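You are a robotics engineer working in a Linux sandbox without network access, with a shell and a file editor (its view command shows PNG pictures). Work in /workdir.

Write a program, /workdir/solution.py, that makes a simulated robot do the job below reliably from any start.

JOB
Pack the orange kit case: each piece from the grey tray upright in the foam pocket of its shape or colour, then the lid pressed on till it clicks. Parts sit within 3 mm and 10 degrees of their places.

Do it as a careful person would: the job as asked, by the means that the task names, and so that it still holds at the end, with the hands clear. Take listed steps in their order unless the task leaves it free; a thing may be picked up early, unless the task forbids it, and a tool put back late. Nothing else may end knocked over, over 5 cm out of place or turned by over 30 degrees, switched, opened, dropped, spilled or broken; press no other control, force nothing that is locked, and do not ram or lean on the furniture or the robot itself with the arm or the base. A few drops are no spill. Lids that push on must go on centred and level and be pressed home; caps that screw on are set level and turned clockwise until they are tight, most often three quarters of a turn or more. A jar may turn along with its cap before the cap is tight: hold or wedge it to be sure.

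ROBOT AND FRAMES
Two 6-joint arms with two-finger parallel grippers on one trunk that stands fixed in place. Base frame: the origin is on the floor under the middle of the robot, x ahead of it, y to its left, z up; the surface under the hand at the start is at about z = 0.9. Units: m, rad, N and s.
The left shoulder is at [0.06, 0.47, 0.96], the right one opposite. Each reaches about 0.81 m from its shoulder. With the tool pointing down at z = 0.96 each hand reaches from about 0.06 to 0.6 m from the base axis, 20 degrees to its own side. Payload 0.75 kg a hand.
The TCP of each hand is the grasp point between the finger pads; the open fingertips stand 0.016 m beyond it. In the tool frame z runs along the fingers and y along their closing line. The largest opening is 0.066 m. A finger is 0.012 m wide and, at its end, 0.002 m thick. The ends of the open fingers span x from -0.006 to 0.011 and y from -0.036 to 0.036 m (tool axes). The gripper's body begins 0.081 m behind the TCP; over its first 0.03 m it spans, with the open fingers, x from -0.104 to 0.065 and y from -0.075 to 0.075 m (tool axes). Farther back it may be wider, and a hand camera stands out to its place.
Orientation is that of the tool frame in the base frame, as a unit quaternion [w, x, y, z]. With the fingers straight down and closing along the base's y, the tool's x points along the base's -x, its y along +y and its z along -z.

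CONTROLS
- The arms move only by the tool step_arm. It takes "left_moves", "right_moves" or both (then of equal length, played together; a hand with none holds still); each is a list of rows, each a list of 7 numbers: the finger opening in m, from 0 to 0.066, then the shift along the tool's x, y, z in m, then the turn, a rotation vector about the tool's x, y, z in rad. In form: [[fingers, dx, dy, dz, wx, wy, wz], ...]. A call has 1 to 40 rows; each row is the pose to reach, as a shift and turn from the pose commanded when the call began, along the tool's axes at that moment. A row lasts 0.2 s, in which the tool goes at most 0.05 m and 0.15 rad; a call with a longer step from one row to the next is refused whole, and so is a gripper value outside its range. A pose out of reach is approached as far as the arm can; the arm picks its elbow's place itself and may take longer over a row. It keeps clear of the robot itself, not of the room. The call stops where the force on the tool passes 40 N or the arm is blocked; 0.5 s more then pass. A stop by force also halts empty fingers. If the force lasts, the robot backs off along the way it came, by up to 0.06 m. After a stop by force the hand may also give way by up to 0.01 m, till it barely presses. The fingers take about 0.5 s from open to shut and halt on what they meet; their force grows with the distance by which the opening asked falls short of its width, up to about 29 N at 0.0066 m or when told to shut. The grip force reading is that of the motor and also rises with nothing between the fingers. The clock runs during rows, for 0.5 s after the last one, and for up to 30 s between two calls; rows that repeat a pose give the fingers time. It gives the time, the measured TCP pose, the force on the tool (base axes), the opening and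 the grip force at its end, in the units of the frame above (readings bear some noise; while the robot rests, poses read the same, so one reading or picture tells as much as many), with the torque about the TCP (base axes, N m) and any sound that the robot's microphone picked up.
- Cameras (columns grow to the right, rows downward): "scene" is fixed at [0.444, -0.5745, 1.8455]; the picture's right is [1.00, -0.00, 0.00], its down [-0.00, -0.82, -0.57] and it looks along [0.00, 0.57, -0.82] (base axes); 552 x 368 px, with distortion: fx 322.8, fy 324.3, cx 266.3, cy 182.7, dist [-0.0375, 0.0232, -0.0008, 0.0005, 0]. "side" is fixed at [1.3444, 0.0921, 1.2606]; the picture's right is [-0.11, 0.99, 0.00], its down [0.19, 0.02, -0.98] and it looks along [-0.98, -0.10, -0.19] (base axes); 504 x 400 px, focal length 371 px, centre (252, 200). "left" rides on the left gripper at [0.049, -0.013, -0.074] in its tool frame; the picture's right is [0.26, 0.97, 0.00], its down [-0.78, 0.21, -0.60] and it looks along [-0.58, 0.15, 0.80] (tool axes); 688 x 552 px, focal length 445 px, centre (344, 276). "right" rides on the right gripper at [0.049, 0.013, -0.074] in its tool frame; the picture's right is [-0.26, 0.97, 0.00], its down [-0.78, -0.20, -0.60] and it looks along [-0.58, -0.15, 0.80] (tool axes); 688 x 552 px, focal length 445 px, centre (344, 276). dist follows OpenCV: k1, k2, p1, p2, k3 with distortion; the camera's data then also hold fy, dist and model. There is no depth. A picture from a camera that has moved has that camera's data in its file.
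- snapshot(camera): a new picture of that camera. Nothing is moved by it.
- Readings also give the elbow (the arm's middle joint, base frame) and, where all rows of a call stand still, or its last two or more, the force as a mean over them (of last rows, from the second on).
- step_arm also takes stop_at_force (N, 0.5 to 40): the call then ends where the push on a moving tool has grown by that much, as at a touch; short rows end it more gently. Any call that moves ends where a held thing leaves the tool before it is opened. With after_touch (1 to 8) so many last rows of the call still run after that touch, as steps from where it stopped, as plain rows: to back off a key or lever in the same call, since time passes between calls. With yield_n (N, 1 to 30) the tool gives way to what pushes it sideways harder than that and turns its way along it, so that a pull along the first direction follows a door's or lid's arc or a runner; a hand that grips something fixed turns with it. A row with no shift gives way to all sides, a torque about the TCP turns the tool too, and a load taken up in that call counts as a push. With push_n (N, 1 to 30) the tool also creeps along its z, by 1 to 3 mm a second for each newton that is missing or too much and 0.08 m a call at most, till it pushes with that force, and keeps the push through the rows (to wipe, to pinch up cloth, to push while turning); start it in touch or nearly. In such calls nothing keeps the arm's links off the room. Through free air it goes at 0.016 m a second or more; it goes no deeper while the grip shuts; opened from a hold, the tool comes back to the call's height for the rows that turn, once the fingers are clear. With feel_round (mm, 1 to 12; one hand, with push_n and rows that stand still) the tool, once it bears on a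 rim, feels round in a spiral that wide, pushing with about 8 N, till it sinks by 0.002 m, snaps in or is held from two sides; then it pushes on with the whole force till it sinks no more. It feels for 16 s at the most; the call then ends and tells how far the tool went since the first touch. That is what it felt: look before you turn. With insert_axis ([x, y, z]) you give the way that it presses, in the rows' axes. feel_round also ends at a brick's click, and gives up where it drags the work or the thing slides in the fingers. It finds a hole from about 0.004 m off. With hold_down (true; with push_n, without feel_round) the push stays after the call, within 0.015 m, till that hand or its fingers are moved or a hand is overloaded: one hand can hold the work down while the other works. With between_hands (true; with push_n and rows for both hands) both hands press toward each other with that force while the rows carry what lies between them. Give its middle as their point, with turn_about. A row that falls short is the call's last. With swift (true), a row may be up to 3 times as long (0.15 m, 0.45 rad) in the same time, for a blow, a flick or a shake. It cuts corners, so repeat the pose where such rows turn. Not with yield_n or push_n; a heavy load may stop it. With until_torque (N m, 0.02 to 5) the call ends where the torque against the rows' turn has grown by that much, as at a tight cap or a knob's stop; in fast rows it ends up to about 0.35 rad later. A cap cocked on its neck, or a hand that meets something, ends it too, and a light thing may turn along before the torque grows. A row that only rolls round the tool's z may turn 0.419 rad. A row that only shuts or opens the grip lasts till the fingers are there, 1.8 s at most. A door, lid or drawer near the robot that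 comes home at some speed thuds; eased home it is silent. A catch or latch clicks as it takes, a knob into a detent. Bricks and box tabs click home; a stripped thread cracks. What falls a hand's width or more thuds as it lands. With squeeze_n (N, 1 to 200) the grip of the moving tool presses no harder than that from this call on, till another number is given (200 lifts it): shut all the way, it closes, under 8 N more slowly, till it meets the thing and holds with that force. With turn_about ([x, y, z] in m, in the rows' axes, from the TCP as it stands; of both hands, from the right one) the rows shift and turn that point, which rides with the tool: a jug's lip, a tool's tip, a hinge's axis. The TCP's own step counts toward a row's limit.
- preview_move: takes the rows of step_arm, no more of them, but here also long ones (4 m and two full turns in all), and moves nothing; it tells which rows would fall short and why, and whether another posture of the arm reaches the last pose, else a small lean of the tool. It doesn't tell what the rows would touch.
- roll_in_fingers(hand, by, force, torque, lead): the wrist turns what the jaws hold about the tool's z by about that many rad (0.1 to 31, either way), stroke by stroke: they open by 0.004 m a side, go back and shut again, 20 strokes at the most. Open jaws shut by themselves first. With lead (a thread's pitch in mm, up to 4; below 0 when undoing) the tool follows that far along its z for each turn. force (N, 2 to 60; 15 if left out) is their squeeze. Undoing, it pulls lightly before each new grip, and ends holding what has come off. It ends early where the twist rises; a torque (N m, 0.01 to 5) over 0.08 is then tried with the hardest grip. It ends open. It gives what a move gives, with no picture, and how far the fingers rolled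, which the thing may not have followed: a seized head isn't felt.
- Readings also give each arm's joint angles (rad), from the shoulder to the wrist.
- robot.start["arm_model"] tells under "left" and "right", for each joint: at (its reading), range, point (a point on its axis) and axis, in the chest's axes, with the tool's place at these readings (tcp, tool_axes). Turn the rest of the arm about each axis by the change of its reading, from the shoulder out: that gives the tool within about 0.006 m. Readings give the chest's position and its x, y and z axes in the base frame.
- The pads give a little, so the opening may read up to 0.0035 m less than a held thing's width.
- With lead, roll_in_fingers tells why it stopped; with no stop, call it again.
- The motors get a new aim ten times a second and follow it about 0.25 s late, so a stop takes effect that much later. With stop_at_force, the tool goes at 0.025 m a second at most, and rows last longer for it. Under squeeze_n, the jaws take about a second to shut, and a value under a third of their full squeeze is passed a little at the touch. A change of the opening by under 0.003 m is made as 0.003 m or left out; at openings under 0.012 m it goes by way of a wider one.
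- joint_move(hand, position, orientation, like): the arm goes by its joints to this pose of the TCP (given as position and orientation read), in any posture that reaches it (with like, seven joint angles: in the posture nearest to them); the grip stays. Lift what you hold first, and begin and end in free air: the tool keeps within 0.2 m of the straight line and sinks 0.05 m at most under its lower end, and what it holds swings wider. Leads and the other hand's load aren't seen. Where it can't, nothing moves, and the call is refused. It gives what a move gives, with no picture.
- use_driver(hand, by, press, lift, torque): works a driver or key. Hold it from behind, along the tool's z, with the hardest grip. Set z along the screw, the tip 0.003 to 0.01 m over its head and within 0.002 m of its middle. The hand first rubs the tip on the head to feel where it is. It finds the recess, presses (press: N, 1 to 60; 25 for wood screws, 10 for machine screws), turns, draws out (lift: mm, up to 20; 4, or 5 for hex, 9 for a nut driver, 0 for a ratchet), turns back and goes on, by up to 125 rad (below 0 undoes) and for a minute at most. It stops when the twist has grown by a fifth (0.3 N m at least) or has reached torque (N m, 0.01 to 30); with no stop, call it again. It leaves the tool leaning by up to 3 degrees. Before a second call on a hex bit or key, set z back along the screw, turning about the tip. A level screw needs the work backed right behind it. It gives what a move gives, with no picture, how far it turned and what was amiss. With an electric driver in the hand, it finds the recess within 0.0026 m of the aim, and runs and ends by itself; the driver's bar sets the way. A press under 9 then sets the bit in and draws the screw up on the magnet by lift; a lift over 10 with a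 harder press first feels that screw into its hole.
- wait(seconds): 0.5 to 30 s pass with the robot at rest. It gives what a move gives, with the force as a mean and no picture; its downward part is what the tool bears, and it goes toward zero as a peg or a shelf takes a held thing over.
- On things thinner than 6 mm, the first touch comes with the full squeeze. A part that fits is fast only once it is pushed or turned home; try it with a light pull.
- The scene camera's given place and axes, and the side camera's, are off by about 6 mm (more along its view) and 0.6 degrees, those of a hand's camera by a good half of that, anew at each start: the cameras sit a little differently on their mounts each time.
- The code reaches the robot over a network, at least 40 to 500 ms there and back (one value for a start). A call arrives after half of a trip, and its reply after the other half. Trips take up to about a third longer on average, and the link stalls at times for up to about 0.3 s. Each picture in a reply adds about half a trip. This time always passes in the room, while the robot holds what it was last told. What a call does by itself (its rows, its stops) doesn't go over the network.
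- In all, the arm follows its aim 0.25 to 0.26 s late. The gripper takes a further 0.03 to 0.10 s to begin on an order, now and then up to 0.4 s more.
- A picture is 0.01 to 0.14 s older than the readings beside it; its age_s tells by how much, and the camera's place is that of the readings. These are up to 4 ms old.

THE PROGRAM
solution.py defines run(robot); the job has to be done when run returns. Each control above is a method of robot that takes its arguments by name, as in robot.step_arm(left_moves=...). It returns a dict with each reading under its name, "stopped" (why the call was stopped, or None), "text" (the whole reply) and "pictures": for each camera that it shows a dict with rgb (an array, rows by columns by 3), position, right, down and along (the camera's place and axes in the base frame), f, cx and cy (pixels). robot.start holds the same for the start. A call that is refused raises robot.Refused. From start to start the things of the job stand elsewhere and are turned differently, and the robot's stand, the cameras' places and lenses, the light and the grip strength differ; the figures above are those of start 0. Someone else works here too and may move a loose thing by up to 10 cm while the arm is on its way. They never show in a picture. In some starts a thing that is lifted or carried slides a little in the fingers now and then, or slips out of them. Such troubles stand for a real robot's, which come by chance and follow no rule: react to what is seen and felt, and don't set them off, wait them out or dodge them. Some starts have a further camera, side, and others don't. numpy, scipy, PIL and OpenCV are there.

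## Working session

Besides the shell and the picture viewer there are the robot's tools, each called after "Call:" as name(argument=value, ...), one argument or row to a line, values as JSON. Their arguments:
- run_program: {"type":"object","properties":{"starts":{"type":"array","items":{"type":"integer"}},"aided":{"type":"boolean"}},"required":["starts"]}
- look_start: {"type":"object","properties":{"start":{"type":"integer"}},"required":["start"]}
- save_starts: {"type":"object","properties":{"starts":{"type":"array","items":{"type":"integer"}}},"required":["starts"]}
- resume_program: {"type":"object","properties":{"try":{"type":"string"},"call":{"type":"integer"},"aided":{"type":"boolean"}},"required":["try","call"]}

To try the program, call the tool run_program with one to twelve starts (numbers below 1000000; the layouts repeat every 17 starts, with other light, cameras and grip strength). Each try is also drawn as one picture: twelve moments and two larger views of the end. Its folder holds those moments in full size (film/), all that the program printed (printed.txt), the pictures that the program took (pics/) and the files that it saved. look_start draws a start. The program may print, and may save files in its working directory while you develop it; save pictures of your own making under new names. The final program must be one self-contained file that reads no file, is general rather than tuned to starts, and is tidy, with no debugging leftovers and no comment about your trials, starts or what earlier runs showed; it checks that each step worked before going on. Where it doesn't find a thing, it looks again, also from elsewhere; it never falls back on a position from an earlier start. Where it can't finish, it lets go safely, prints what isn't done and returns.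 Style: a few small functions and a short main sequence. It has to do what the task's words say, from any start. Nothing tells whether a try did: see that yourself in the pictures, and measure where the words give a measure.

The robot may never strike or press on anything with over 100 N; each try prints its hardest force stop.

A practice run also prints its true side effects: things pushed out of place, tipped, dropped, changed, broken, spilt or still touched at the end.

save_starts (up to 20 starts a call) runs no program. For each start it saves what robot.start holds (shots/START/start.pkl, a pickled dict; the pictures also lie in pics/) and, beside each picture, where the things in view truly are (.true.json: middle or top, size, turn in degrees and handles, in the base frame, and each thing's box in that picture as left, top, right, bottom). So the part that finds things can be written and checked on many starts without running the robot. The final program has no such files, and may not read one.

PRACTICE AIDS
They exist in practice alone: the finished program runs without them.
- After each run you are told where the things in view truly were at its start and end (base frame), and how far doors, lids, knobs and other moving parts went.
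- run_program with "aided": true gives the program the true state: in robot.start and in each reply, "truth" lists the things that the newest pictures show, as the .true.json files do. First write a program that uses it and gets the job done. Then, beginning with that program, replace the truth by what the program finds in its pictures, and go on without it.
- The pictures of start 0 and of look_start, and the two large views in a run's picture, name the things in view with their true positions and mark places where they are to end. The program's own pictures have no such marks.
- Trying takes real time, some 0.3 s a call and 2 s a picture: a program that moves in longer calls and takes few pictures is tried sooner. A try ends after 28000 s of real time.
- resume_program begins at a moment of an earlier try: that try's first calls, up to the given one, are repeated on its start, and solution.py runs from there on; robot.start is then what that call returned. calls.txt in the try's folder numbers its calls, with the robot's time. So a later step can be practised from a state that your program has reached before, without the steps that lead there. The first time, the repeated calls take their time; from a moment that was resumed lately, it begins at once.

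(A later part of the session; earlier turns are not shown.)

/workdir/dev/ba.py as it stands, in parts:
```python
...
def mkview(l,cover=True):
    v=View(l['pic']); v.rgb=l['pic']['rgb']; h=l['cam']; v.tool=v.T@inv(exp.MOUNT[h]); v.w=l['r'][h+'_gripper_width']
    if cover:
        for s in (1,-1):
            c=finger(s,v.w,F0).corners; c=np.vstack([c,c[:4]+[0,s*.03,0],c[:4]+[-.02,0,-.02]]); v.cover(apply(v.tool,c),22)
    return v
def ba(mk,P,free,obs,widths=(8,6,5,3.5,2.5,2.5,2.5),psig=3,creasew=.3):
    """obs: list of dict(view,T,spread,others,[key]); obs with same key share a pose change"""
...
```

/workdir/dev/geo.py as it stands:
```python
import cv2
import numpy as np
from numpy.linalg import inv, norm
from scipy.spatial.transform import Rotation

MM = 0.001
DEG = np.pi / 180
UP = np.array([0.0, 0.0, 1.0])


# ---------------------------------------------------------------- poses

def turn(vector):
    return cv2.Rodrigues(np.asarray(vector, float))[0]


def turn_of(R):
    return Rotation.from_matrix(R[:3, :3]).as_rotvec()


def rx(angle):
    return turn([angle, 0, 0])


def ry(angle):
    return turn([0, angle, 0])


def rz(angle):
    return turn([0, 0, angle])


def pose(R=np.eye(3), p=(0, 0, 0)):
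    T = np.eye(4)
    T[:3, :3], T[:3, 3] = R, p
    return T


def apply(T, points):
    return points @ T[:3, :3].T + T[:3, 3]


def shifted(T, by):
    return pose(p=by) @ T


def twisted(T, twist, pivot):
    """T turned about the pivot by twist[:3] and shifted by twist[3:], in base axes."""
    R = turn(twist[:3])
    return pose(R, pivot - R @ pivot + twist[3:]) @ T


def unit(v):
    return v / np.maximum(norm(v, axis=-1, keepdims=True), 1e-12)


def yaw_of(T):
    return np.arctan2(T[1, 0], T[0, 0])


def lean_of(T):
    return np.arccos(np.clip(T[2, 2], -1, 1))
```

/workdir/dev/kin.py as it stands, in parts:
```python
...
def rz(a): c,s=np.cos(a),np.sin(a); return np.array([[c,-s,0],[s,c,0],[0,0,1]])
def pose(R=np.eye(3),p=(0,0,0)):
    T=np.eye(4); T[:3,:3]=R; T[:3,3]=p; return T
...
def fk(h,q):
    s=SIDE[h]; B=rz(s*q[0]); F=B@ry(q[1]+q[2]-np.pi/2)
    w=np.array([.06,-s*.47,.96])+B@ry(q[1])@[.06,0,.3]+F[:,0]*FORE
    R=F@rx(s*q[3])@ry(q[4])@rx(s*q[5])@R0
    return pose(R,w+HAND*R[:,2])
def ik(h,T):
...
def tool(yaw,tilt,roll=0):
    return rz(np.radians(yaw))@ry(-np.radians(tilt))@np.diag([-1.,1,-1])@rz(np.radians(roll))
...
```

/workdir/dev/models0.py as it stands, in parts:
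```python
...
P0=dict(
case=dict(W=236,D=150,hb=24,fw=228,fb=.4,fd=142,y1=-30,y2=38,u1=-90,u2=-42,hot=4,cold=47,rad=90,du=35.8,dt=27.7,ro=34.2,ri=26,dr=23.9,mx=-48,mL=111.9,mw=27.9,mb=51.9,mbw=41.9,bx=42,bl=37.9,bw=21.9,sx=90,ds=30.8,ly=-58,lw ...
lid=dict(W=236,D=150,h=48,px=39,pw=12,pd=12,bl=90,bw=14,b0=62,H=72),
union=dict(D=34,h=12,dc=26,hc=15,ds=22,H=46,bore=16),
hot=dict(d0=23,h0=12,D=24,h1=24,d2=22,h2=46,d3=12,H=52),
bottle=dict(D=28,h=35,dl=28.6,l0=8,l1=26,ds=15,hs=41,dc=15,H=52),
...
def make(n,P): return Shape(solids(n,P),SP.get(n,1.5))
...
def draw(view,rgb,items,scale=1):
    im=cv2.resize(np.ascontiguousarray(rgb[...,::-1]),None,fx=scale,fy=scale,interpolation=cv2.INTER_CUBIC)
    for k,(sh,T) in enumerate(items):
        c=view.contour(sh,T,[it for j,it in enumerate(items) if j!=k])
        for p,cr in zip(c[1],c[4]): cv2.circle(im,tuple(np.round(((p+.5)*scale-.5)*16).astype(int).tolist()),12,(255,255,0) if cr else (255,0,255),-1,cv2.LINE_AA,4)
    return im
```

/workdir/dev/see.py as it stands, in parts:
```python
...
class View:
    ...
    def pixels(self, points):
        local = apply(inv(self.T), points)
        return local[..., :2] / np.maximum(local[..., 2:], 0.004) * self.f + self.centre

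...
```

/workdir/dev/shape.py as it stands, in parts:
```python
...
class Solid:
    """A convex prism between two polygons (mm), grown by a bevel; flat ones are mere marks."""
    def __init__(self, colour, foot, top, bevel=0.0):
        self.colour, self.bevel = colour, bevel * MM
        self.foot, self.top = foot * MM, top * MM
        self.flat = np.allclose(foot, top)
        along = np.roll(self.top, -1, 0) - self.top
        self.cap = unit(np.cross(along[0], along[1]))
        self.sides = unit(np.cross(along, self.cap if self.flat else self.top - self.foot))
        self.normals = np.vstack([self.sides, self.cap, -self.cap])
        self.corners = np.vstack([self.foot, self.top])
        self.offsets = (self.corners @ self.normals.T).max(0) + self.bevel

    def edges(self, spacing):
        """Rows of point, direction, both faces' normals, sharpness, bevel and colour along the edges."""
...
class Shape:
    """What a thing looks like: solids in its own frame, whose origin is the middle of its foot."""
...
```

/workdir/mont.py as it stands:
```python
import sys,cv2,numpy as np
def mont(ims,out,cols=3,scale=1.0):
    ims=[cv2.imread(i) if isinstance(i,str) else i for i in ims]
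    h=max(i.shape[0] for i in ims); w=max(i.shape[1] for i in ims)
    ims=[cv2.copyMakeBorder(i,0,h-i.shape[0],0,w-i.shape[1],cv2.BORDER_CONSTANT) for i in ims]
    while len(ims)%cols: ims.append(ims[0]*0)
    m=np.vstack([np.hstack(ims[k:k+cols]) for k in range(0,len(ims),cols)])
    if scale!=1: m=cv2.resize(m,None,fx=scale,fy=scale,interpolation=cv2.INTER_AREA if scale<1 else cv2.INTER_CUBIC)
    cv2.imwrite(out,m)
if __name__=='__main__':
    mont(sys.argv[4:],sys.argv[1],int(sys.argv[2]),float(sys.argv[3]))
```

```bash
cd /workdir/dev && cat t8.py t7.py t6.py t5.py; cat ../solution.py; ls ../runs/006_start0 ../runs/005_start0
```

```text
from ba import *
import kin
L=pickle.load(open('../runs/005_start0/log.pkl','rb'))
def fing(F,w):
    p=NS(**F); out=[]
    for side in (1,-1):
        def sec(z,x0,x1,t,y0):
            y=sorted([side*(w/2/MM+y0),side*(w/2/MM+y0+t)])
            return np.array([[x1,y[1],z],[x0,y[1],z],[x0,y[0],z],[x1,y[0],z]])
        out.append(Solid('black',sec(-50,p.b0,p.b1,p.tb,p.yb),sec(p.z,p.a0,p.a1,p.ta,p.y0)))
    return Shape(out,2)
F=dict(z=16,a0=-1.5,a1=8,ta=2,b0=-20,b1=30,tb=22,y0=0,yb=0)
obs=[]
for s in range(17):
    r=pickle.load(open(f'../shots/{s}/start.pkl','rb'))
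    for h in ('left','right'):
        v=mkview(dict(pic=r['pictures'][h],cam=h,r=r),False)
        T,q,n=fit(v,fing(F,.066),v.tool,[.005]*3+[.002]*3,reach=32,pivot=v.T[:3,3])
        obs.append(dict(view=v,T=T,spread=[.005]*3+[.002]*3,arg=.066,key=(s,h),h=h))
        v.blurred.pop(4)
T0=inv(obs[0]['view'].tool)@obs[0]['T']
for l in L[:3]:
    v=mkview(l,False); v.T=obs[0]['view'].T; v.tool=obs[0]['view'].tool; obs.append(dict(view=v,T=obs[0]['T'],spread=[.005]*3+[.002]*3,arg=v.w,key=(0,'left'),h='left')); print(v.w)
for it in range(3):
    F=ba(fing,F,list(F),obs,(12,12,8,5,3.5),creasew=0.0,psig=5)
    D=np.array([np.r_[turn_of(inv(o['view'].tool)@o['T'])/DEG,(inv(o['view'].tool)@o['T'])[:3,3]/MM] for o in obs]); print(D[:34].mean(0),D[:34].std(0))
    for o in obs[:34]: o['T']=fit(o['view'],fing(F,.066),o['view'].tool,[.005]*3+[.002]*3,reach=32,pivot=o['view'].T[:3,3])[0]
    for o in obs[34:]: o['T']=obs[0]['T']
for o in obs[:2]: print(((inv(exp.MOUNT[o['h']])@inv(o['T'])@o['view'].T)[:3,3])/MM)
mont([draw(o['view'],o['view'].rgb,[(fing(F,o['arg']),o['T'])]) for o in [obs[i] for i in (1,2,11,34,35,36)]],'../v/a.png',3,.8)
from geo import *
import kin,exp,pickle
from scipy.optimize import least_squares
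np.set_printoptions(precision=2,suppress=True,linewidth=170)
out=pickle.load(open('kin0.pkl','rb'))
def grav(h,q):
    # gravity torque per joint of point masses
    def pe(q):
        T=kin.fk(h,q); w=T[:3,3]-.2*T[:3,2]; el=.96+(ry(q[1])@[.06,0,.3])[2]
        return 9.8*(.8*el*.7+.9*(.4*el+.6*w[2])+.75*(T[:3,3]-.12*T[:3,2]-.02*T[:3,0])[2])
    return np.array([-(pe(q+1e-4*e)-pe(q))/1e-4 for e in np.eye(6)])
for h in ('left','right'):
    D=[o for o in out if o[0]==h]; G=[grav(h,o[1]) for o in D]
    for name,mask in [('offs+mount',[1]*6+[1]*6+[0]*6+[0]*6),('+base',[1]*12+[1]*6+[0]*6),('+flex',[1]*12+[0]*6+[1]*6),('all',[1]*24)]:
        sig=np.array([.03]*6+[.005]*3+[.003]*3+[.005]*3+[.002]*3+[.01,.01,.01,.03,.03,.1])*np.array(mask)
        def err(x):
            x=x*sig; r=[]
            for (h_,q,Cr,C),g in zip(D,G):
                P=twisted(kin.fk(h,q+x[:6]+x[18:]*g),x[12:18],np.array([.5,0,.9]))@exp.MOUNT[h]@pose(turn(x[6:9]),x[9:12])
                r.append(np.r_[turn_of(P@inv(C))/DEG,(P-C)[:3,3]/MM])
            return np.array(r)
        o=least_squares(lambda x:np.r_[(err(x)/[.1,.1,.1,.3,.3,.3]).ravel(),x],np.zeros(24))
        x=o.x*sig; print(h,name,'rms',err(o.x).std(0),'off',x[:6]/DEG,'mnt',x[6:9]/DEG,x[9:12]/MM,'base',x[12:15]/DEG,x[15:18]/MM,'flex',x[18:]/DEG)
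from ba import *
import kin
L=pickle.load(open('../runs/005_start0/log.pkl','rb'))
LL,Cs=pickle.load(open('case_ba.pkl','rb'))
case=make('case',P0['case']); CT=pose(rz(-90*DEG),[.515,.02,.9])
out=[]
for l in LL+[l for l in L if l['tag']=='case']:
    v=mkview(l); T,q,n=fit(v,case,CT,[.04]*3+[.005]*3,reach=48,pivot=v.T[:3,3]);T,q,n=fit(v,case,T,[.04]*3+[.01]*3,pivot=v.T[:3,3])
    C=CT@inv(T)@v.T; h=l['cam']; qq=kin.ik(h,v.tool); tt=C@inv(exp.MOUNT[h])
    print(h[0],round(q,2),np.round(qq/DEG).astype(int),turn_of(C@inv(v.T))/DEG,(tt[:3,3]-v.tool[:3,3])/MM)
    out.append((h,qq,v.T,C))
pickle.dump(out,open('kin0.pkl','wb'))
from ba import *
L=pickle.load(open('../runs/005_start0/log.pkl','rb'))
LL,Cs=pickle.load(open('case_ba.pkl','rb'))
P=P0['case']; P.update(y1=-31,y2=39.5,ly=-57.5,lh=11.5)
case=make('case',P); CT=pose(rz(-90*DEG),[.515,.02,.9])
obs=[]
for l,C in zip(LL,Cs):
    v=mkview(l); v.T=C; T,q,n=fit(v,case,CT,[.01]*3+[.002]*3,reach=20); obs.append(dict(view=v,T=T,spread=[.1]*3+[.02]*3))
for l in [l for l in L if l['tag']=='case'][::2]:
    v=mkview(l); T,q,n=fit(v,case,CT,[.04]*3+[.005]*3,reach=48,pivot=v.T[:3,3]); obs.append(dict(view=v,T=T,spread=[.1]*3+[.02]*3))
free=[k for k in P if k not in('W',)]
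P=ba(lambda P,a:make('case',P),P,free,obs,(12,12,8,8,6,6,5,3.5,2.5,2.5,2.5))
pickle.dump((P,[(o['T'],o['view'].T) for o in obs]),open('case_P.pkl','wb'))
case=make('case',P)
mont([draw(o['view'],o['view'].rgb,[(case,o['T'])]) for o in [obs[i] for i in (1,2,11,15,20,27)]],'../v/a.png',3,1)
import sys,time; sys.path.insert(0,'/workdir/dev')
from exp import *
np.set_printoptions(precision=1,suppress=True,linewidth=170)
def run(robot):
    e=Exp2(robot); h='left'
    e.jm('left',pose(tool(0,0),[.3,.3,1.15]))
    T=pose(tool(-45,35),[.46,.06,1.0]); e.go(h,T); q0=ik(h,T)
    seq=list(range(0,40,4))+list(range(40,-20,-4))
    for k in seq:
        q=q0+k*.001*np.array([1,1,-1,1,1,1]); e.rows(h,[fk(h,q)],2)
        print(k,(ik(h,readpose(e.r,h))-q0)*1000,(joints(e.r,h)-q0)*1000,e.r['left_ft_force'],e.r['time_s'])
    for k in range(3):
        e.r=robot.wait(seconds=1); print('w',(ik(h,readpose(e.r,h))-q0)*1000,(joints(e.r,h)-q0)*1000,e.r['left_position'])
    for k in [0,0,10,20,24,28,32,20,10,0,-4,-8,-12]:
        q=q0+k*.001*np.array([1,1,-1,1,1,1]); e.jm(h,fk(h,q),.9)
        print('jm',k,(ik(h,readpose(e.r,h))-q0)*1000,(joints(e.r,h)-q0)*1000,e.r['time_s'])
    e.save()
../runs/005_start0:
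calls.txt
film
film.png
log.pkl
moves.pkl
pics
printed.txt
solution.py

../runs/006_start0:
calls.txt
film
film.png
log.pkl
moves.pkl
pics
printed.txt
solution.py
```

View /workdir/start0/pics/000_scene.png

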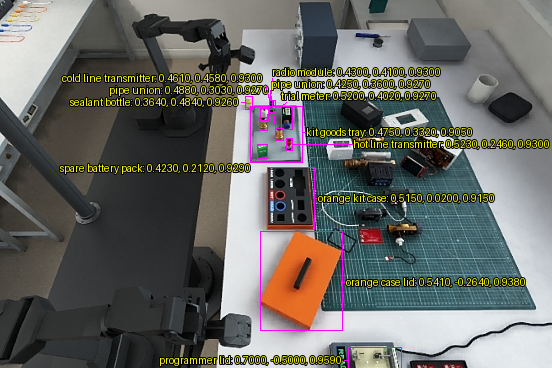

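```bash
cd /workdir/dev && sed -i '/v.blurred.pop(4)/d' t8.py && sed -i 's/for s in range(17):/for s in range(12):/; s/\[:34\]/[:24]/g; s/\[34:\]/[24:]/g; s/(1,2,11,34,35,36)/(1,2,11,24,25,26)/' t8.py && time python t8.py
```

```text
0.066
0.03
0.0
med res 0.58 q [30 41 33 47 40 44 41 32 44 42 46 45 38 49 25 22 39 45 36 38 33 49 36 32 26 29 16]
z=19.19(±0.29), a0=-1.93(±0.43), a1=7.85(±0.42), ta=1.39(±0.16), b0=-13.78(±0.46), b1=25.13(±0.42), tb=24.43(±0.15), y0=0.32(±0.10), yb=-1.40(±0.12)
[-0.1 -0.   0.   0.3  0.6 -1.7] [0.3 0.3 0.6 2.  1.6 1.5]
med res 0.28 q [49 44 45 50 45 47 43 39 44 47 47 51 44 51 33 45 47 49 51 42 39 44 39 44 47 32 23]
z=17.92(±0.25), a0=-1.52(±0.42), a1=8.42(±0.41), ta=1.14(±0.14), b0=-14.52(±0.45), b1=24.52(±0.42), tb=24.70(±0.15), y0=-0.09(±0.08), yb=-0.64(±0.11)
[-0.1  0.1 -0.   0.2  0.7 -0.9] [0.3 0.2 0.7 2.1 1.9 1.3]
med res 0.29 q [50 49 49 56 49 52 41 39 49 51 46 56 47 54 37 57 51 54 54 49 32 45 37 42 48 28 26]
z=16.74(±0.26), a0=-1.20(±0.42), a1=8.66(±0.41), ta=1.35(±0.14), b0=-17.76(±0.45), b1=23.98(±0.42), tb=23.28(±0.16), y0=-0.43(±0.08), yb=1.80(±0.11)
[-0.1  0.1  0.1  0.2  0.8 -0.3] [0.3 0.2 0.7 2.1 1.9 1.6]
[-1.2 -0.2  2. ]
[-0.2  0.4 -1.1]
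real	0m11.679s
user	0m14.512s
sys	0m1.153s
```

View /workdir/v/a.png

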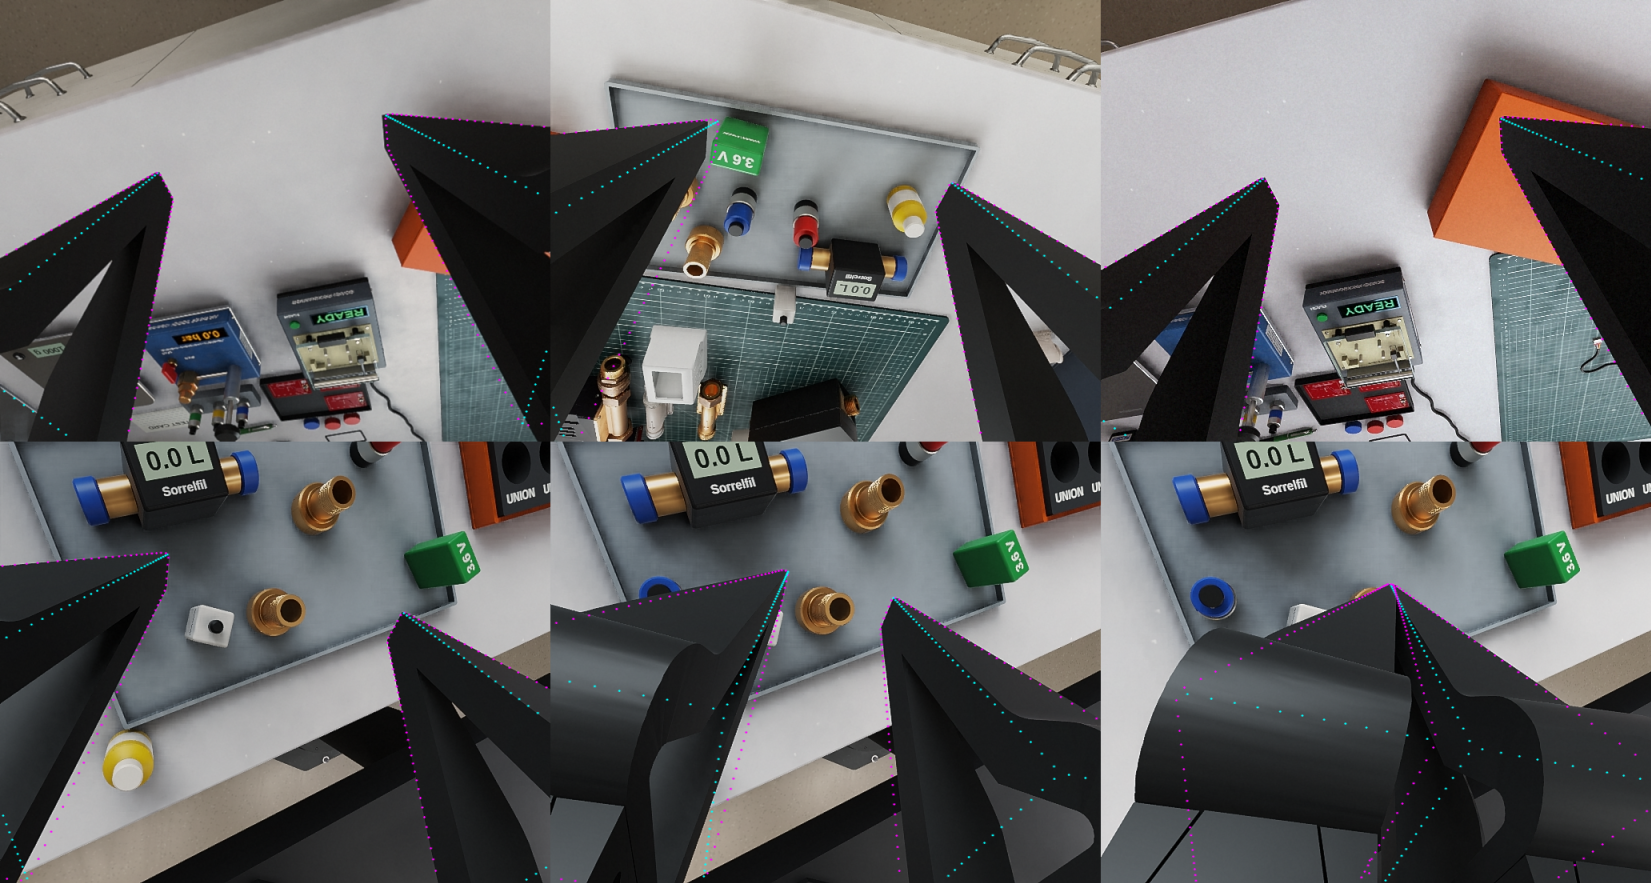

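```bash
cd /workdir/dev && cat > t9.py <<'E'
from ba import *
L=pickle.load(open('../runs/005_start0/log.pkl','rb'))
ims=[]
for h in ('left','right'):
    S=[l for l in L if l['cam']==h and l['r'][h+'_gripper_width']>.06]
    print(h,len(S),set(l['r'][h+'_gripper_width'] for l in S))
    ims.append(np.percentile([l['pic']['rgb'] for l in S],80,axis=0).astype(np.uint8)[...,::-1])
    ims.append(np.std([l['pic']['rgb'].astype(float) for l in S],axis=0).mean(-1,keepdims=True).repeat(3,-1).__mul__(4).clip(0,255).astype(np.uint8))
mont([ims[0],ims[2]],'../v/a.png',2,1)
for k,l in enumerate(L[:16]): print(k,l['tag'],l['r']['left_gripper_width'],end='; ')
print(L[3]['truth'])
E
python t9.py
```

```text
left 30 {0.066}
right 19 {0.066}
0 tray 0.066; 1 tray 0.03; 2 tray 0.0; 3 trial meter 0.066; 4 trial meter 0.066; 5 trial meter 0.066; 6 sealant bottle 0.066; 7 sealant bottle 0.066; 8 radio module 0.066; 9 radio module 0.066; 10 spare battery pack 0.066; 11 spare battery pack 0.066; 12 hot line transmitter 0.066; 13 hot line transmitter 0.066; 14 pipe union 0.066; 15 pipe union 0.066; [{'name': 'trial meter', 'centre': [0.52, 0.402, 0.927], 'size': [0.11, 0.04, 0.046], 'yaw': -90.0, 'tilt': 0, 'foot_top_z': [0.904, 0.95]}, {'name': 'spare battery pack', 'centre': [0.423, 0.212, 0.929], 'size': [0.036, 0.02, 0.05], 'yaw': 16.0, 'tilt': 0, 'foot_top_z': [0.904, 0.954]}, {'name': 'sealant bottle', 'centre': [0.364, 0.484, 0.926], 'size': [0.029, 0.029, 0.052], 'yaw': 164.0, 'tilt': 0, 'foot_top_z': [0.9, 0.952]}, {'name': 'pipe union', 'centre': [0.488, 0.303, 0.927], 'size': [0.034, 0.034, 0.046], 'yaw': 18.0, 'tilt': 0, 'foot_top_z': [0.904, 0.95]}, {'name': 'pipe union', 'centre': [0.425, 0.36, 0.927], 'size': [0.034, 0.034, 0.046], 'yaw': 96.0, 'tilt': 0, 'foot_top_z': [0.904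, 0.95]}, {'name': 'hot line transmitter', 'centre': [0.523, 0.246, 0.93], 'size': [0.024, 0.024, 0.052], 'yaw': 139.0, 'tilt': 0, 'foot_top_z': [0.904, 0.956]}, {'name': 'cold line transmitter', 'centre': [0.461, 0.458, 0.93], 'size': [0.024, 0.024, 0.052], 'yaw': 98.0, 'tilt': 0, 'foot_top_z': [0.904, 0.956]}, {'name': 'radio module', 'centre': [0.43, 0.41, 0.93], 'size': [0.022, 0.022, 0.053], 'yaw': 149.0, 'tilt': 0, 'foot_top_z': [0.904, 0.957]}, {'name': 'orange case lid', 'centre': [0.541, -0.264, 0.938], 'size': [0.236, 0.15, 0.072], 'yaw': 63.0, 'tilt': 1, 'foot_top_z': [0.9, 0.976]}, {'name': 'kit goods tray', 'centre': [0.475, 0.332, 0.905], 'size': [0.3, 0.19, 0.011], 'yaw': -90.0, 'tilt': 0, 'foot_top_z': [0.9, 0.911]}, {'name': 'printed meter cover', 'centre': [0.715, 0.223, 0.928], 'size': [0.087, 0.064, 0.051], 'yaw': 3.0, 'tilt': 0, 'foot_top_z': [0.903, 0.954]}, {'name': 'failed resin print', 'centre': [0.627, 0.664, 0.917], 'size': [0.08, 0.039, 0.034], 'yaw': -65.0, 'tilt': 0, 'foot_top_z': [0.9, 0.934]}, {'name': 'brass union nut', 'centre': [0.775, 0.269, 0.926], 'handles': [[0.776, 0.269, 0.926]], 'moves': 'turns', 'axis': [1.0, -0.01, 0.0], 'pivot': [0.776, 0.269, 0.926], 'now': 0.0, 'shut_open': [0.0, 360.0]}, {'name': 'pressure logger', 'centre': [0.821, 0.414, 0.937], 'size': [0.069, 0.086, 0.159], 'yaw': -79.0, 'tilt': 90, 'foot_top_z': [0.903, 0.972]}, {'name': 'brass check valve', 'centre': [0.755, 0.15, 0.925], 'size': [0.045, 0.035, 0.072], 'yaw': 92.0, 'tilt': 90, 'foot_top_z': [0.903, 0.947]}, {'name': 'logger rocker switch', 'centre': [0.849, 0.334, 0.93], 'handles': [[0.851, 0.332, 0.931]], 'moves': 'turns', 'axis': [0.79, 0.61, 0.0], 'pivot': [0.849, 0.335, 0.93], 'now': -11.0, 'shut_open': [-11.0, 11.0]}]
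```

View /workdir/v/a.png

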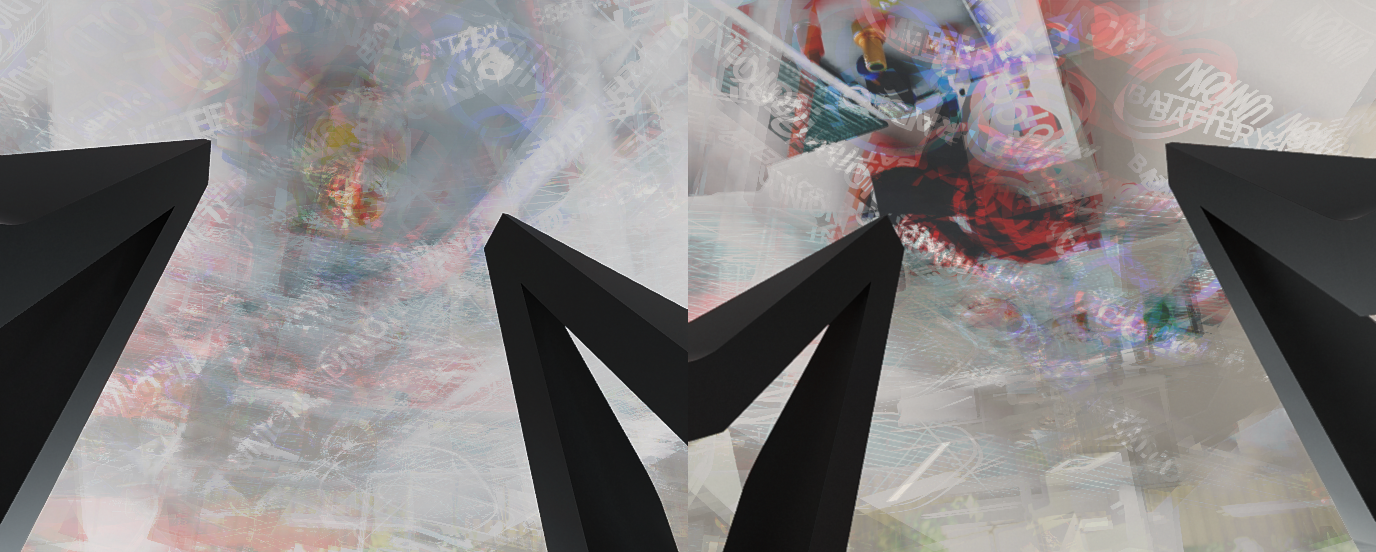

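```bash
cd /workdir/dev && cat > t8.py <<'E'
from ba import *
import kin
L=pickle.load(open('../runs/005_start0/log.pkl','rb'))
def fing(F,w):
    p=NS(**F); out=[]
    for side in (1,-1):
        def sec(z,x0,x1,t,y0):
            y=sorted([side*(w/2/MM+y0),side*(w/2/MM+y0+t)])
            return np.array([[x1,y[1],z],[x0,y[1],z],[x0,y[0],z],[x1,y[0],z]])
        out.append(Solid('black',sec(-30,p.b0,p.b1,p.tb,p.yb),sec(p.z,p.a0,p.a1,p.ta,p.y0)))
    sh=Shape(out,1); sh.edges=sh.edges[sh.edges[:,2]>-.029]; return sh
F=dict(z=16,a0=-1.5,a1=8.7,ta=1.3,b0=-13,b1=19.4,tb=16.7,y0=0,yb=0)
obs=[]; SPR=[.005]*3+[.002]*3
def add(v,h,key):
    T=max((fit(v,fing(F,.066),v.tool@pose(p=[0,0,dz]),SPR,reach=24,pivot=v.T[:3,3]) for dz in(-.003,0,.003)),key=lambda x:x[1])[0]
    obs.append(dict(view=v,T=T,spread=SPR,arg=.066,key=key,h=h))
for h in ('left','right'):
    S=[l for l in L if l['cam']==h and l['r'][h+'_gripper_width']>.06]
    l=dict(S[0]); l['pic']={**l['pic'],'rgb':np.percentile([l['pic']['rgb'] for l in S],85,axis=0).astype(np.uint8)}
    add(mkview(l,False),h,(0,h))
for s in range(1,17):
    r=pickle.load(open(f'../shots/{s}/start.pkl','rb'))
    for h in ('left','right'): add(mkview(dict(pic=r['pictures'][h],cam=h,r=r),False),h,(s,h))
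for it in range(4):
    F=ba(fing,F,[k for k in F if k not in('z','y0','yb')],obs,(8,5,3.5,2.5),creasew=0.0,psig=5)
    D=np.array([np.r_[turn_of(inv(o['view'].tool)@o['T'])/DEG,(inv(o['view'].tool)@o['T'])[:3,3]/MM] for o in obs]); print(D.mean(0),D.std(0))
    for o in obs: o['T']=max((fit(o['view'],fing(F,.066),o['view'].tool@pose(p=[0,0,dz]),SPR,reach=24,pivot=o['view'].T[:3,3]) for dz in(-.003,0,.003)),key=lambda x:x[1])[0]
for o in obs[:2]: print(((inv(exp.MOUNT[o['h']])@inv(o['T'])@o['view'].T)[:3,3])/MM)
mont([draw(o['view'],o['view'].rgb,[(fing(F,o['arg']),o['T'])])[100:400] for o in [obs[i] for i in (0,1,2,11)]],'../v/a.png',2,1)
E
time python t8.py
```

```text
med res 0.19 q [68 66 66 63 55 60 60 60 59 56 64 62 57 60 40 63 58 61 58 54 39 61 60 61 59 58 48 63 57 57 64 61 58 57]
a0=-1.73(±0.34), a1=8.30(±0.34), ta=0.64(±0.11), b0=-11.06(±0.34), b1=18.79(±0.35), tb=16.63(±0.27)
[-0.  -0.2 -0.1  0.5  0.5 -0.3] [0.4 0.2 0.3 2.2 1.7 2.5]
med res 0.21 q [64 63 62 58 57 61 61 59 60 60 63 65 55 60 58 59 60 63 61 55 41 60 60 62 56 53 48 61 62 63 62 59 56 51]
a0=-1.96(±0.34), a1=8.26(±0.34), ta=0.31(±0.14), b0=-10.05(±0.34), b1=20.11(±0.35), tb=11.83(±0.23)
[-0.1 -0.2 -0.   0.6  0.3 -0.1] [1.2 0.3 0.4 2.3 1.8 2.9]
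med res 0.14 q [71 65 68 61 61 68 65 62 66 65 69 69 58 66 67 65 67 68 66 63 34 65 64 65 60 60 35 67 68 68 67 65 60 57]
a0=-2.16(±0.34), a1=7.88(±0.34), ta=1.37(±0.09), b0=-9.77(±0.34), b1=20.11(±0.35), tb=11.54(±0.20)
[-0.  -0.1 -0.1  0.5  0.4  0.3] [1.7 0.3 0.7 2.2 1.8 3. ]
med res 0.13 q [72 67 70 61 62 68 65 64 66 65 70 69 58 67 68 66 68 68 66 64 42 66 64 65 61 61 49 68 69 68 68 66 61 58]
a0=-2.20(±0.34), a1=7.82(±0.34), ta=1.50(±0.06), b0=-9.77(±0.34), b1=20.04(±0.35), tb=11.71(±0.20)
[-0.1 -0.1 -0.1  0.6  0.3  0.1] [1.7 0.3 0.7 2.3 2.  2.9]
[1.5 2.3 0.3]
[-2.1  3.2 -4. ]
real	0m27.214s
user	0m26.884s
sys	0m1.361s
```

View /workdir/v/a.png

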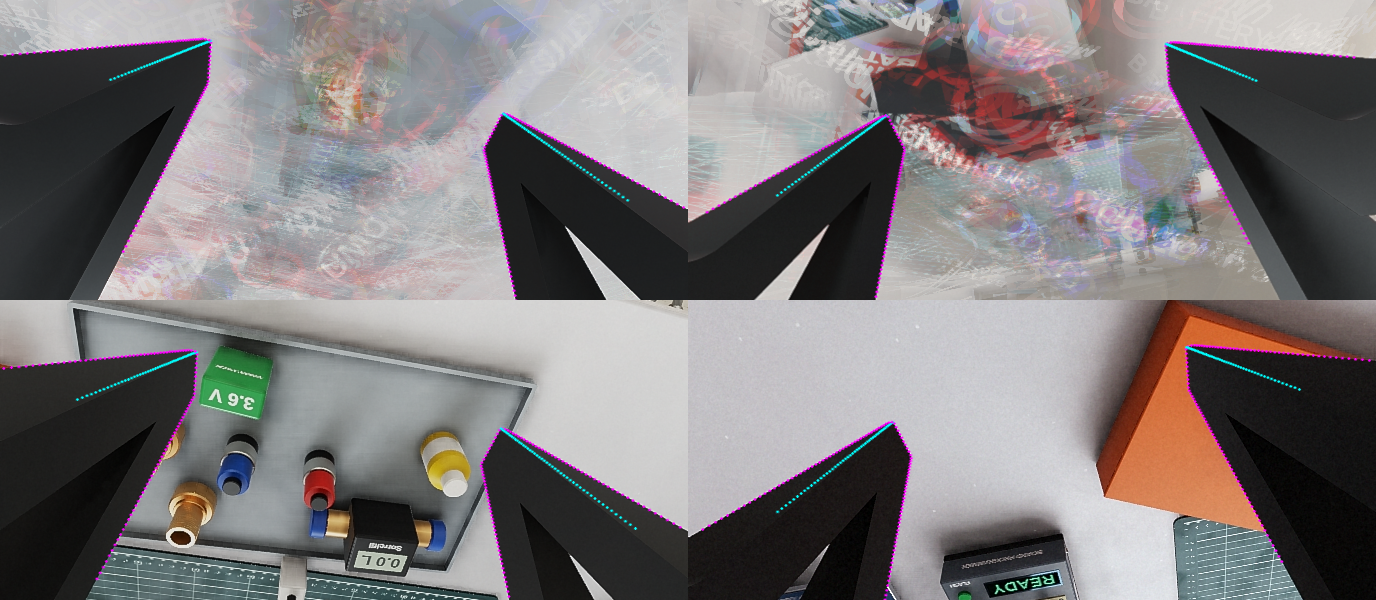

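```bash
cd /workdir/dev && sed -i 's/SPR=\[.005\]\*3+\[.002\]\*3/SPR=[.0005]*3+[.003]*3/; s/^F=dict.*/F=dict(z=16,a0=-2.2,a1=7.8,ta=1.5,b0=-9.8,b1=20,tb=11.7,y0=0,yb=0)/; s/range(4):/range(2):/' t8.py && python t8.py
cat > t10.py <<'E'
from ba import *
import kin
L=pickle.load(open('../runs/005_start0/log.pkl','rb'))
OFFS={'left':np.array([0.3,0.37,-0.37,-1.94,1.76,0.53])*DEG,'right':np.array([0.47,0.16,0.04,-0.93,-0.61,1.63])*DEG}
SH={'left':np.array([-2.06,.5,.56])*MM,'right':np.array([.51,1.68,-4.5])*MM}
def cal(l):
    v=mkview(l); h=l['cam']; v.T=kin.fk(h,kin.ik(h,v.tool)+OFFS[h])@exp.MOUNT[h]@pose(p=SH[h]); return v
NAME={'trial meter':'meter','spare battery pack':'battery','sealant bottle':'bottle','pipe union':'union','hot line transmitter':'hot','cold line transmitter':'cold','radio module':'radio','kit goods tray':'tray','orange case lid':'lid','orange kit case':'case'}
def tp(t): return pose(rz(t['yaw']*DEG),[*t['centre'][:2],t['foot_top_z'][0]])
things=[(NAME[t['name']],tp(t)) for t in L[3]['truth'] if t['name'] in NAME]
P0['cold']=P0['hot']
if __name__=='__main__':
    ims=[]
    for i,k in [(3,0),(4,0),(6,2),(7,2),(8,7),(9,7),(10,1),(11,1),(12,5),(13,5),(14,3),(15,3)]:
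        v=cal(L[i]); n,T=things[k]; sh=make(n,P0[n]); T,q,_=fit(v,sh,T,[.001,.001,.02,.005,.005,.001],reach=24)
        c=v.pixels(apply(T,sh.centre)); r=v.f*sh.radius/norm(apply(T,sh.centre)-v.T[:3,3])*1.05; s=200/r
        im=draw(v,v.rgb,[(sh,T)],s); im=cv2.getRectSubPix(im,(400,400),tuple(float(x) for x in c*s)); ims.append(im); print(n,q,(T-things[k][1])[:3,3]/MM)
    mont(ims,'../v/a.png',4,1)
E
python t10.py
```

```text
med res 0.36 q [60 59 57 60 52 56 58 58 56 55 61 56 40 55 56 57 58 55 42 53 37 58 50 53 58 53 35 58 55 57 59 56 53 54]
a0=-1.70(±0.50), a1=8.33(±0.50), ta=0.47(±0.10), b0=-10.97(±0.50), b1=18.60(±0.51), tb=17.67(±0.16)
[ 0.   0.  -0.   0.7  0.5 -0.8] [0.  0.  0.1 2.1 1.8 3. ]
med res 0.27 q [58 56 56 58 53 55 57 57 56 55 60 56 56 57 41 56 56 56 42 53 47 58 52 52 55 53 37 55 55 56 59 56 52 53]
a0=-1.69(±0.50), a1=8.29(±0.50), ta=0.79(±0.09), b0=-11.10(±0.50), b1=18.31(±0.51), tb=18.81(±0.16)
[ 0.   0.  -0.   0.7  0.4 -1. ] [0.  0.  0.  2.4 1.9 3.1]
[-2.5  1.7  0.3]
[ 0.4  1.8 -2.2]
meter 0.5582876331620235 [-4.5  4.3 -3.4]
meter 0.4825063688263343 [-3.4  3.7 -2.9]
bottle 0.4911771404670433 [-6.1  4.   2.1]
bottle 0.5379344933182876 [-5.3  5.9  2.2]
radio 0.7396145972607137 [-4.3  3.5 -1.7]
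radio 0.7574249556045817 [-3.5  3.9 -2.2]
battery 0.8033505571870623 [-2.9  3.  -2.3]
battery 0.7614418202337603 [-2.6  2.  -2.9]
hot 0.5891221728561848 [-3.2  4.  -1.5]
hot 0.5429541184341601 [-3.9  3.4 -2. ]
union 0.44607496558906856 [-2.5  3.6 -2. ]
union 0.5181530742216854 [-5.   2.8  0.2]
```

View /workdir/v/a.png

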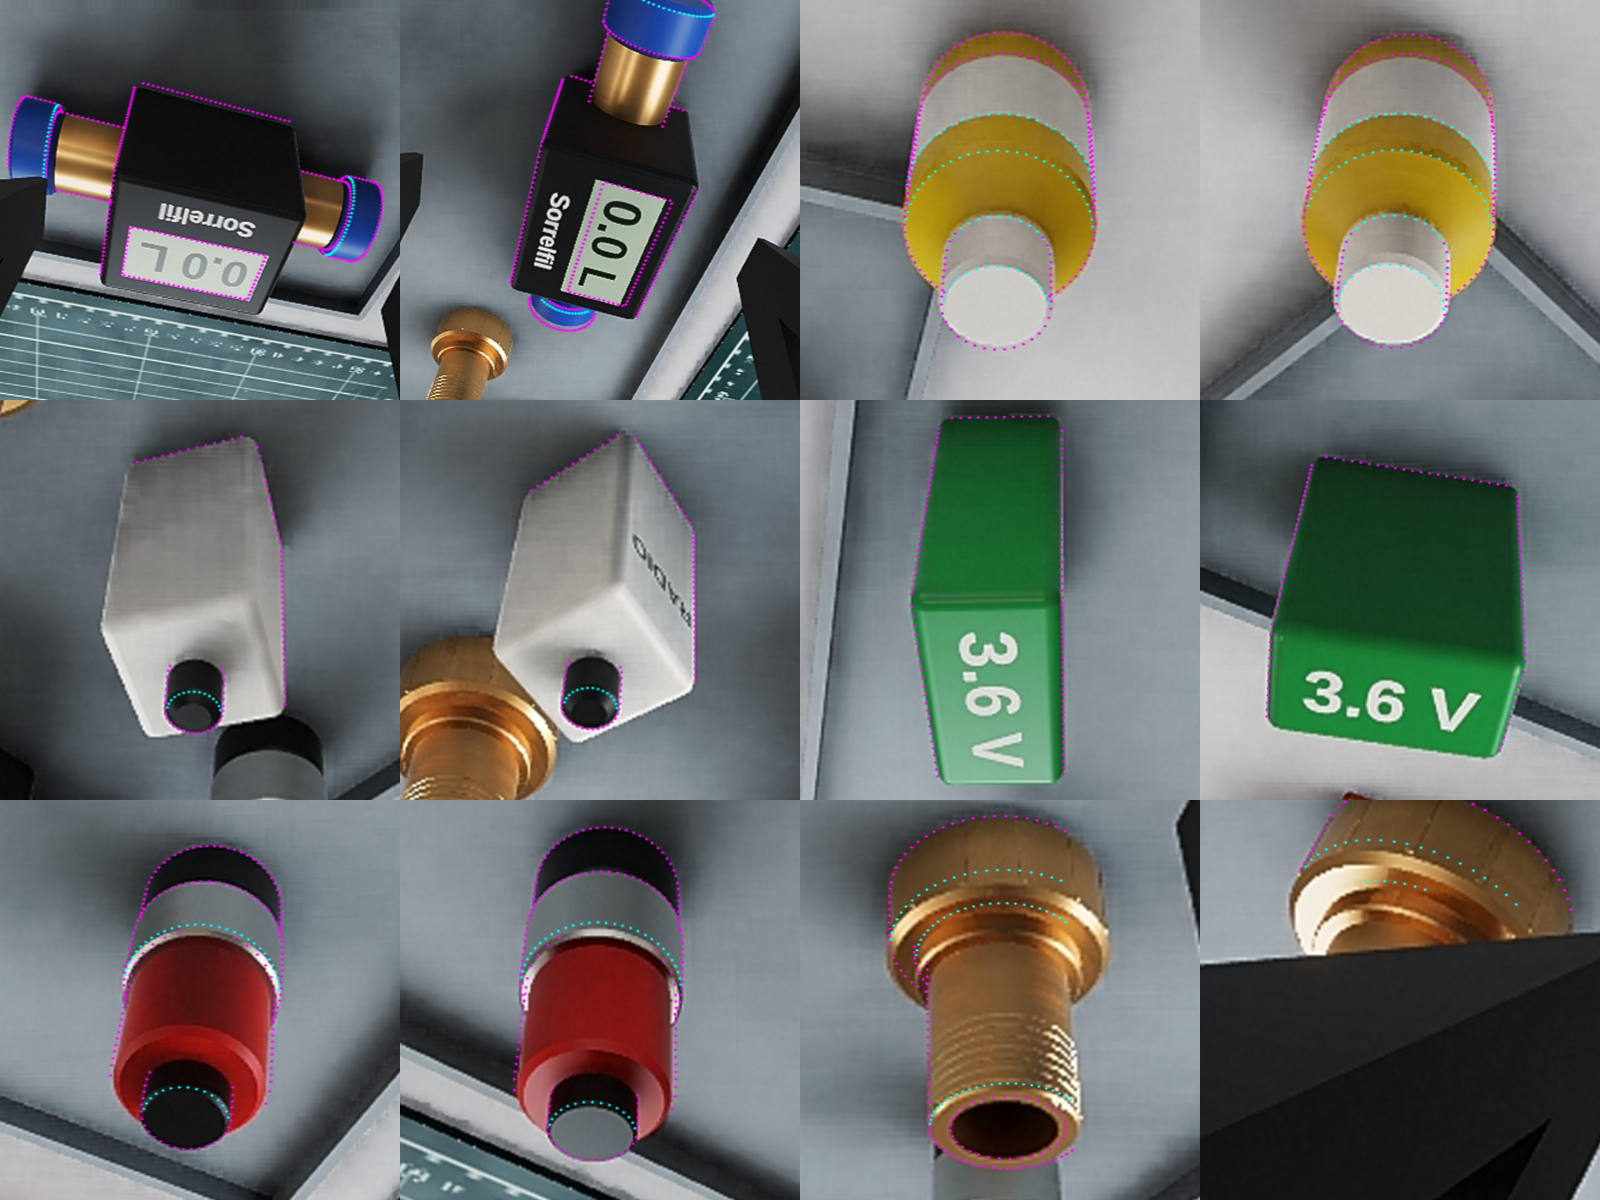

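```bash
cd /workdir/dev && sed -i 's/.max(0) + self.bevel$/.max(0) + 0.55 * self.bevel/' shape.py && sed -i 's/SPR=\[.0005\]\*3+\[.003\]\*3/SPR=[.004]*3+[.003]*3/; s/range(2):/range(1):/; s/(8,5,3.5,2.5),creasew/(2.5,2.5,2.5),creasew/' t8.py && echo "print(np.c_[D,[o['q'] for o in obs]])" >> t8.py && python t8.py
cat > t11.py <<'E'
from t10 import *
P0['meter'].update(sw=38,sd=20)
ims=[]
V={i:cal(L[i]) for i in list(range(0,1))+list(range(3,16))}
shp=[make(n,P0[n]) for n,_ in things]
OFF=np.array([-3.3,3.3,-2.2])*MM
for name,free in [('meter',[k for k in P0['meter'] if k!='L']),('battery',['W','D']),('radio',['W','h','dn']),('bottle',[k for k in P0['bottle'] if k!='H']),('hot',[k for k in P0['hot'] if k!='H']),('union',[k for k in P0['union'] if k!='H'])]:
    obs=[]
    for k,(n,T0) in enumerate(things):
        if n!=name and not (name=='hot' and n=='cold'): continue
        for i,v in V.items():
            oth=[(shp[j],shifted(things[j][1],OFF)) for j in range(8) if j!=k]
            T,q,cnt=fit(v,shp[k],shifted(T0,OFF),[.001,.001,.02,.002,.002,.0005],oth,reach=14)
            if cnt>60 and q>.4: obs.append(dict(view=v,T=T,spread=[.004,.004,.05,.005,.005,.002],others=oth,arg=n,size=cnt*1/norm(T[:3,3]-v.T[:3,3])))
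    print(name,len(obs))
    P=ba(lambda P,a:make(a,P),P0[name],free,obs,(6,6,5,5,3.5,3.5,2.5,2.5,2.5),psig=2,creasew=.5)
    for o in sorted(obs,key=lambda o:-o['size'])[:2]:
        v,T=o['view'],o['T']; sh=make(o['arg'],P)
        c=v.pixels(apply(T,sh.centre)); r=v.f*sh.radius/norm(apply(T,sh.centre)-v.T[:3,3])*1.05; s=200/r
        im=draw(v,v.rgb,[(sh,T)],s); ims.append(cv2.getRectSubPix(im,(400,400),tuple(float(x) for x in c*s)))
mont(ims,'../v/a.png',4,1)
E
python t11.py
```

```text
med res 0.13 q [72 67 70 61 62 68 66 63 66 65 70 69 64 66 68 66 68 68 66 64 40 65 64 65 61 61 36 68 69 68 68 66 61 58]
a0=-2.21(±0.50), a1=7.79(±0.50), ta=1.47(±0.06), b0=-9.83(±0.50), b1=20.07(±0.51), tb=11.44(±0.18)
[-0.1 -0.2  0.   0.7  0.6  0. ] [1.7 0.3 0.6 2.2 2.1 3.2]
[1.2 2.3 0.3]
[-1.7  3.2 -4. ]
[[-2.1  0.5 -0.9  2.4  1.3  1.2  0.7]
 [ 1.9  0.1  0.4 -0.1 -0.5  4.9  0.7]
 [-2.  -0.2 -0.5  1.5 -0.2 -4.1  0.7]
 [ 1.3 -0.2  0.5 -0.2  2.2  1.6  0.6]
 [-1.9 -0.6 -0.8 -2.2  0.7  1.3  0.6]
 [ 1.7 -0.3  0.6  0.3  0.6  3.1  0.7]
 [-1.8 -0.1 -0.8  2.1 -1.9 -1.2  0.7]
 [ 1.3 -0.2  0.4  2.4  3.  -3.9  0.6]
 [-1.8 -0.4 -0.7 -2.9  1.2  4.2  0.7]
 [ 1.6  0.1  0.6  1.1  1.5  2.   0.6]
 [-1.9  0.4 -0.9  5.1  0.1 -0.6  0.7]
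 [ 1.5 -0.1  0.1  0.2  2.4 -0.   0.7]
 [-2.4 -0.8  1.1  0.2  5.7 -8.   0.6]
 [ 1.8 -0.9  0.8 -3.1  0.6 -1.4  0.7]
 [-1.2 -0.2  0.   2.6 -3.7 -3.7  0.7]
 [ 2.1  0.4  0.7  5.3 -1.4 -0.7  0.7]
 [-1.2 -0.4 -0.5 -1.9 -3.5  3.7  0.7]
 [ 1.8 -0.3  0.4  0.9  0.2  0.7  0.7]
 [-1.8 -0.2  0.1  0.9 -2.3 -0.2  0.7]
 [ 1.3 -0.3  0.7 -1.   2.2  4.6  0.6]
 [-1.1  0.5  0.1  4.2 -1.  -0.2  0.4]
 [ 1.3 -0.2  0.4  1.8  2.3 -1.8  0.7]
 [-2.2  0.2 -0.7  4.9  1.5 -5.8  0.6]
 [ 1.6  0.3  0.3  3.4  1.5 -3.4  0.7]
 [-1.4  0.2 -0.7  1.1 -0.4  4.9  0.6]
 [ 1.5 -0.5  0.7 -1.1  1.8 -0.   0.6]
 [-1.1  0.1 -0.3 -0.5  1.3  2.5  0.4]
 [ 1.2 -0.1  0.2 -0.6  4.4  0.9  0.7]
 [-2.  -0.5 -0.5 -2.5  0.4  4.2  0.7]
 [ 1.8 -0.3  0.7 -1.7 -0.6  4.   0.7]
 [-1.6 -0.1 -0.7  0.2 -0.7 -1.6  0.7]
 [ 1.3 -0.6  0.5 -1.1  2.7 -0.3  0.7]
 [-1.4 -0.2 -0.5  2.  -3.1 -3.2  0.6]
 [ 1.9 -0.2  0.9  0.3  0.2 -3.5  0.6]]
meter 9
med res 0.28 q [62 66 75 62 54 57 44 59 53]
W=49.21(±0.06), D=39.24(±0.07), H=45.97(±0.11), dp=22.19(±0.06), zp=12.59(±0.10), xp=42.49(±0.04), dc=25.59(±0.08), sw=38.11(±0.09), sd=18.16(±0.06), sy=4.02(±0.05)
battery 6
med res 0.29 q [76 71 73 73 74 70]
W=35.85(±0.11), D=19.66(±0.13)
radio 8
med res 0.30 q [81 52 62 62 58 62 70 49]
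W=22.14(±0.08), h=44.61(±0.09), dn=7.89(±0.06)
bottle 2
med res 0.29 q [48 54]
D=29.44(±0.32), h=34.91(±0.39), dl=29.55(±0.37), l0=8.58(±0.25), l1=25.96(±0.40), ds=15.62(±0.87), hs=42.00(±0.72), dc=15.68(±0.27)
hot 14
med res 0.23 q [69 72 65 68 67 72 63 61 64 56 65 66 73 57]
d0=22.90(±0.10), h0=11.57(±0.08), D=23.93(±0.07), h1=24.86(±0.07), d2=20.77(±0.06), h2=46.56(±0.07), d3=11.70(±0.06)
union 8
med res 0.28 q [55 56 55 54 55 61 53 55]
D=34.40(±0.12), h=14.52(±0.10), dc=25.77(±0.16), hc=16.41(±0.14), ds=20.59(±0.09), bore=14.86(±0.20)
```

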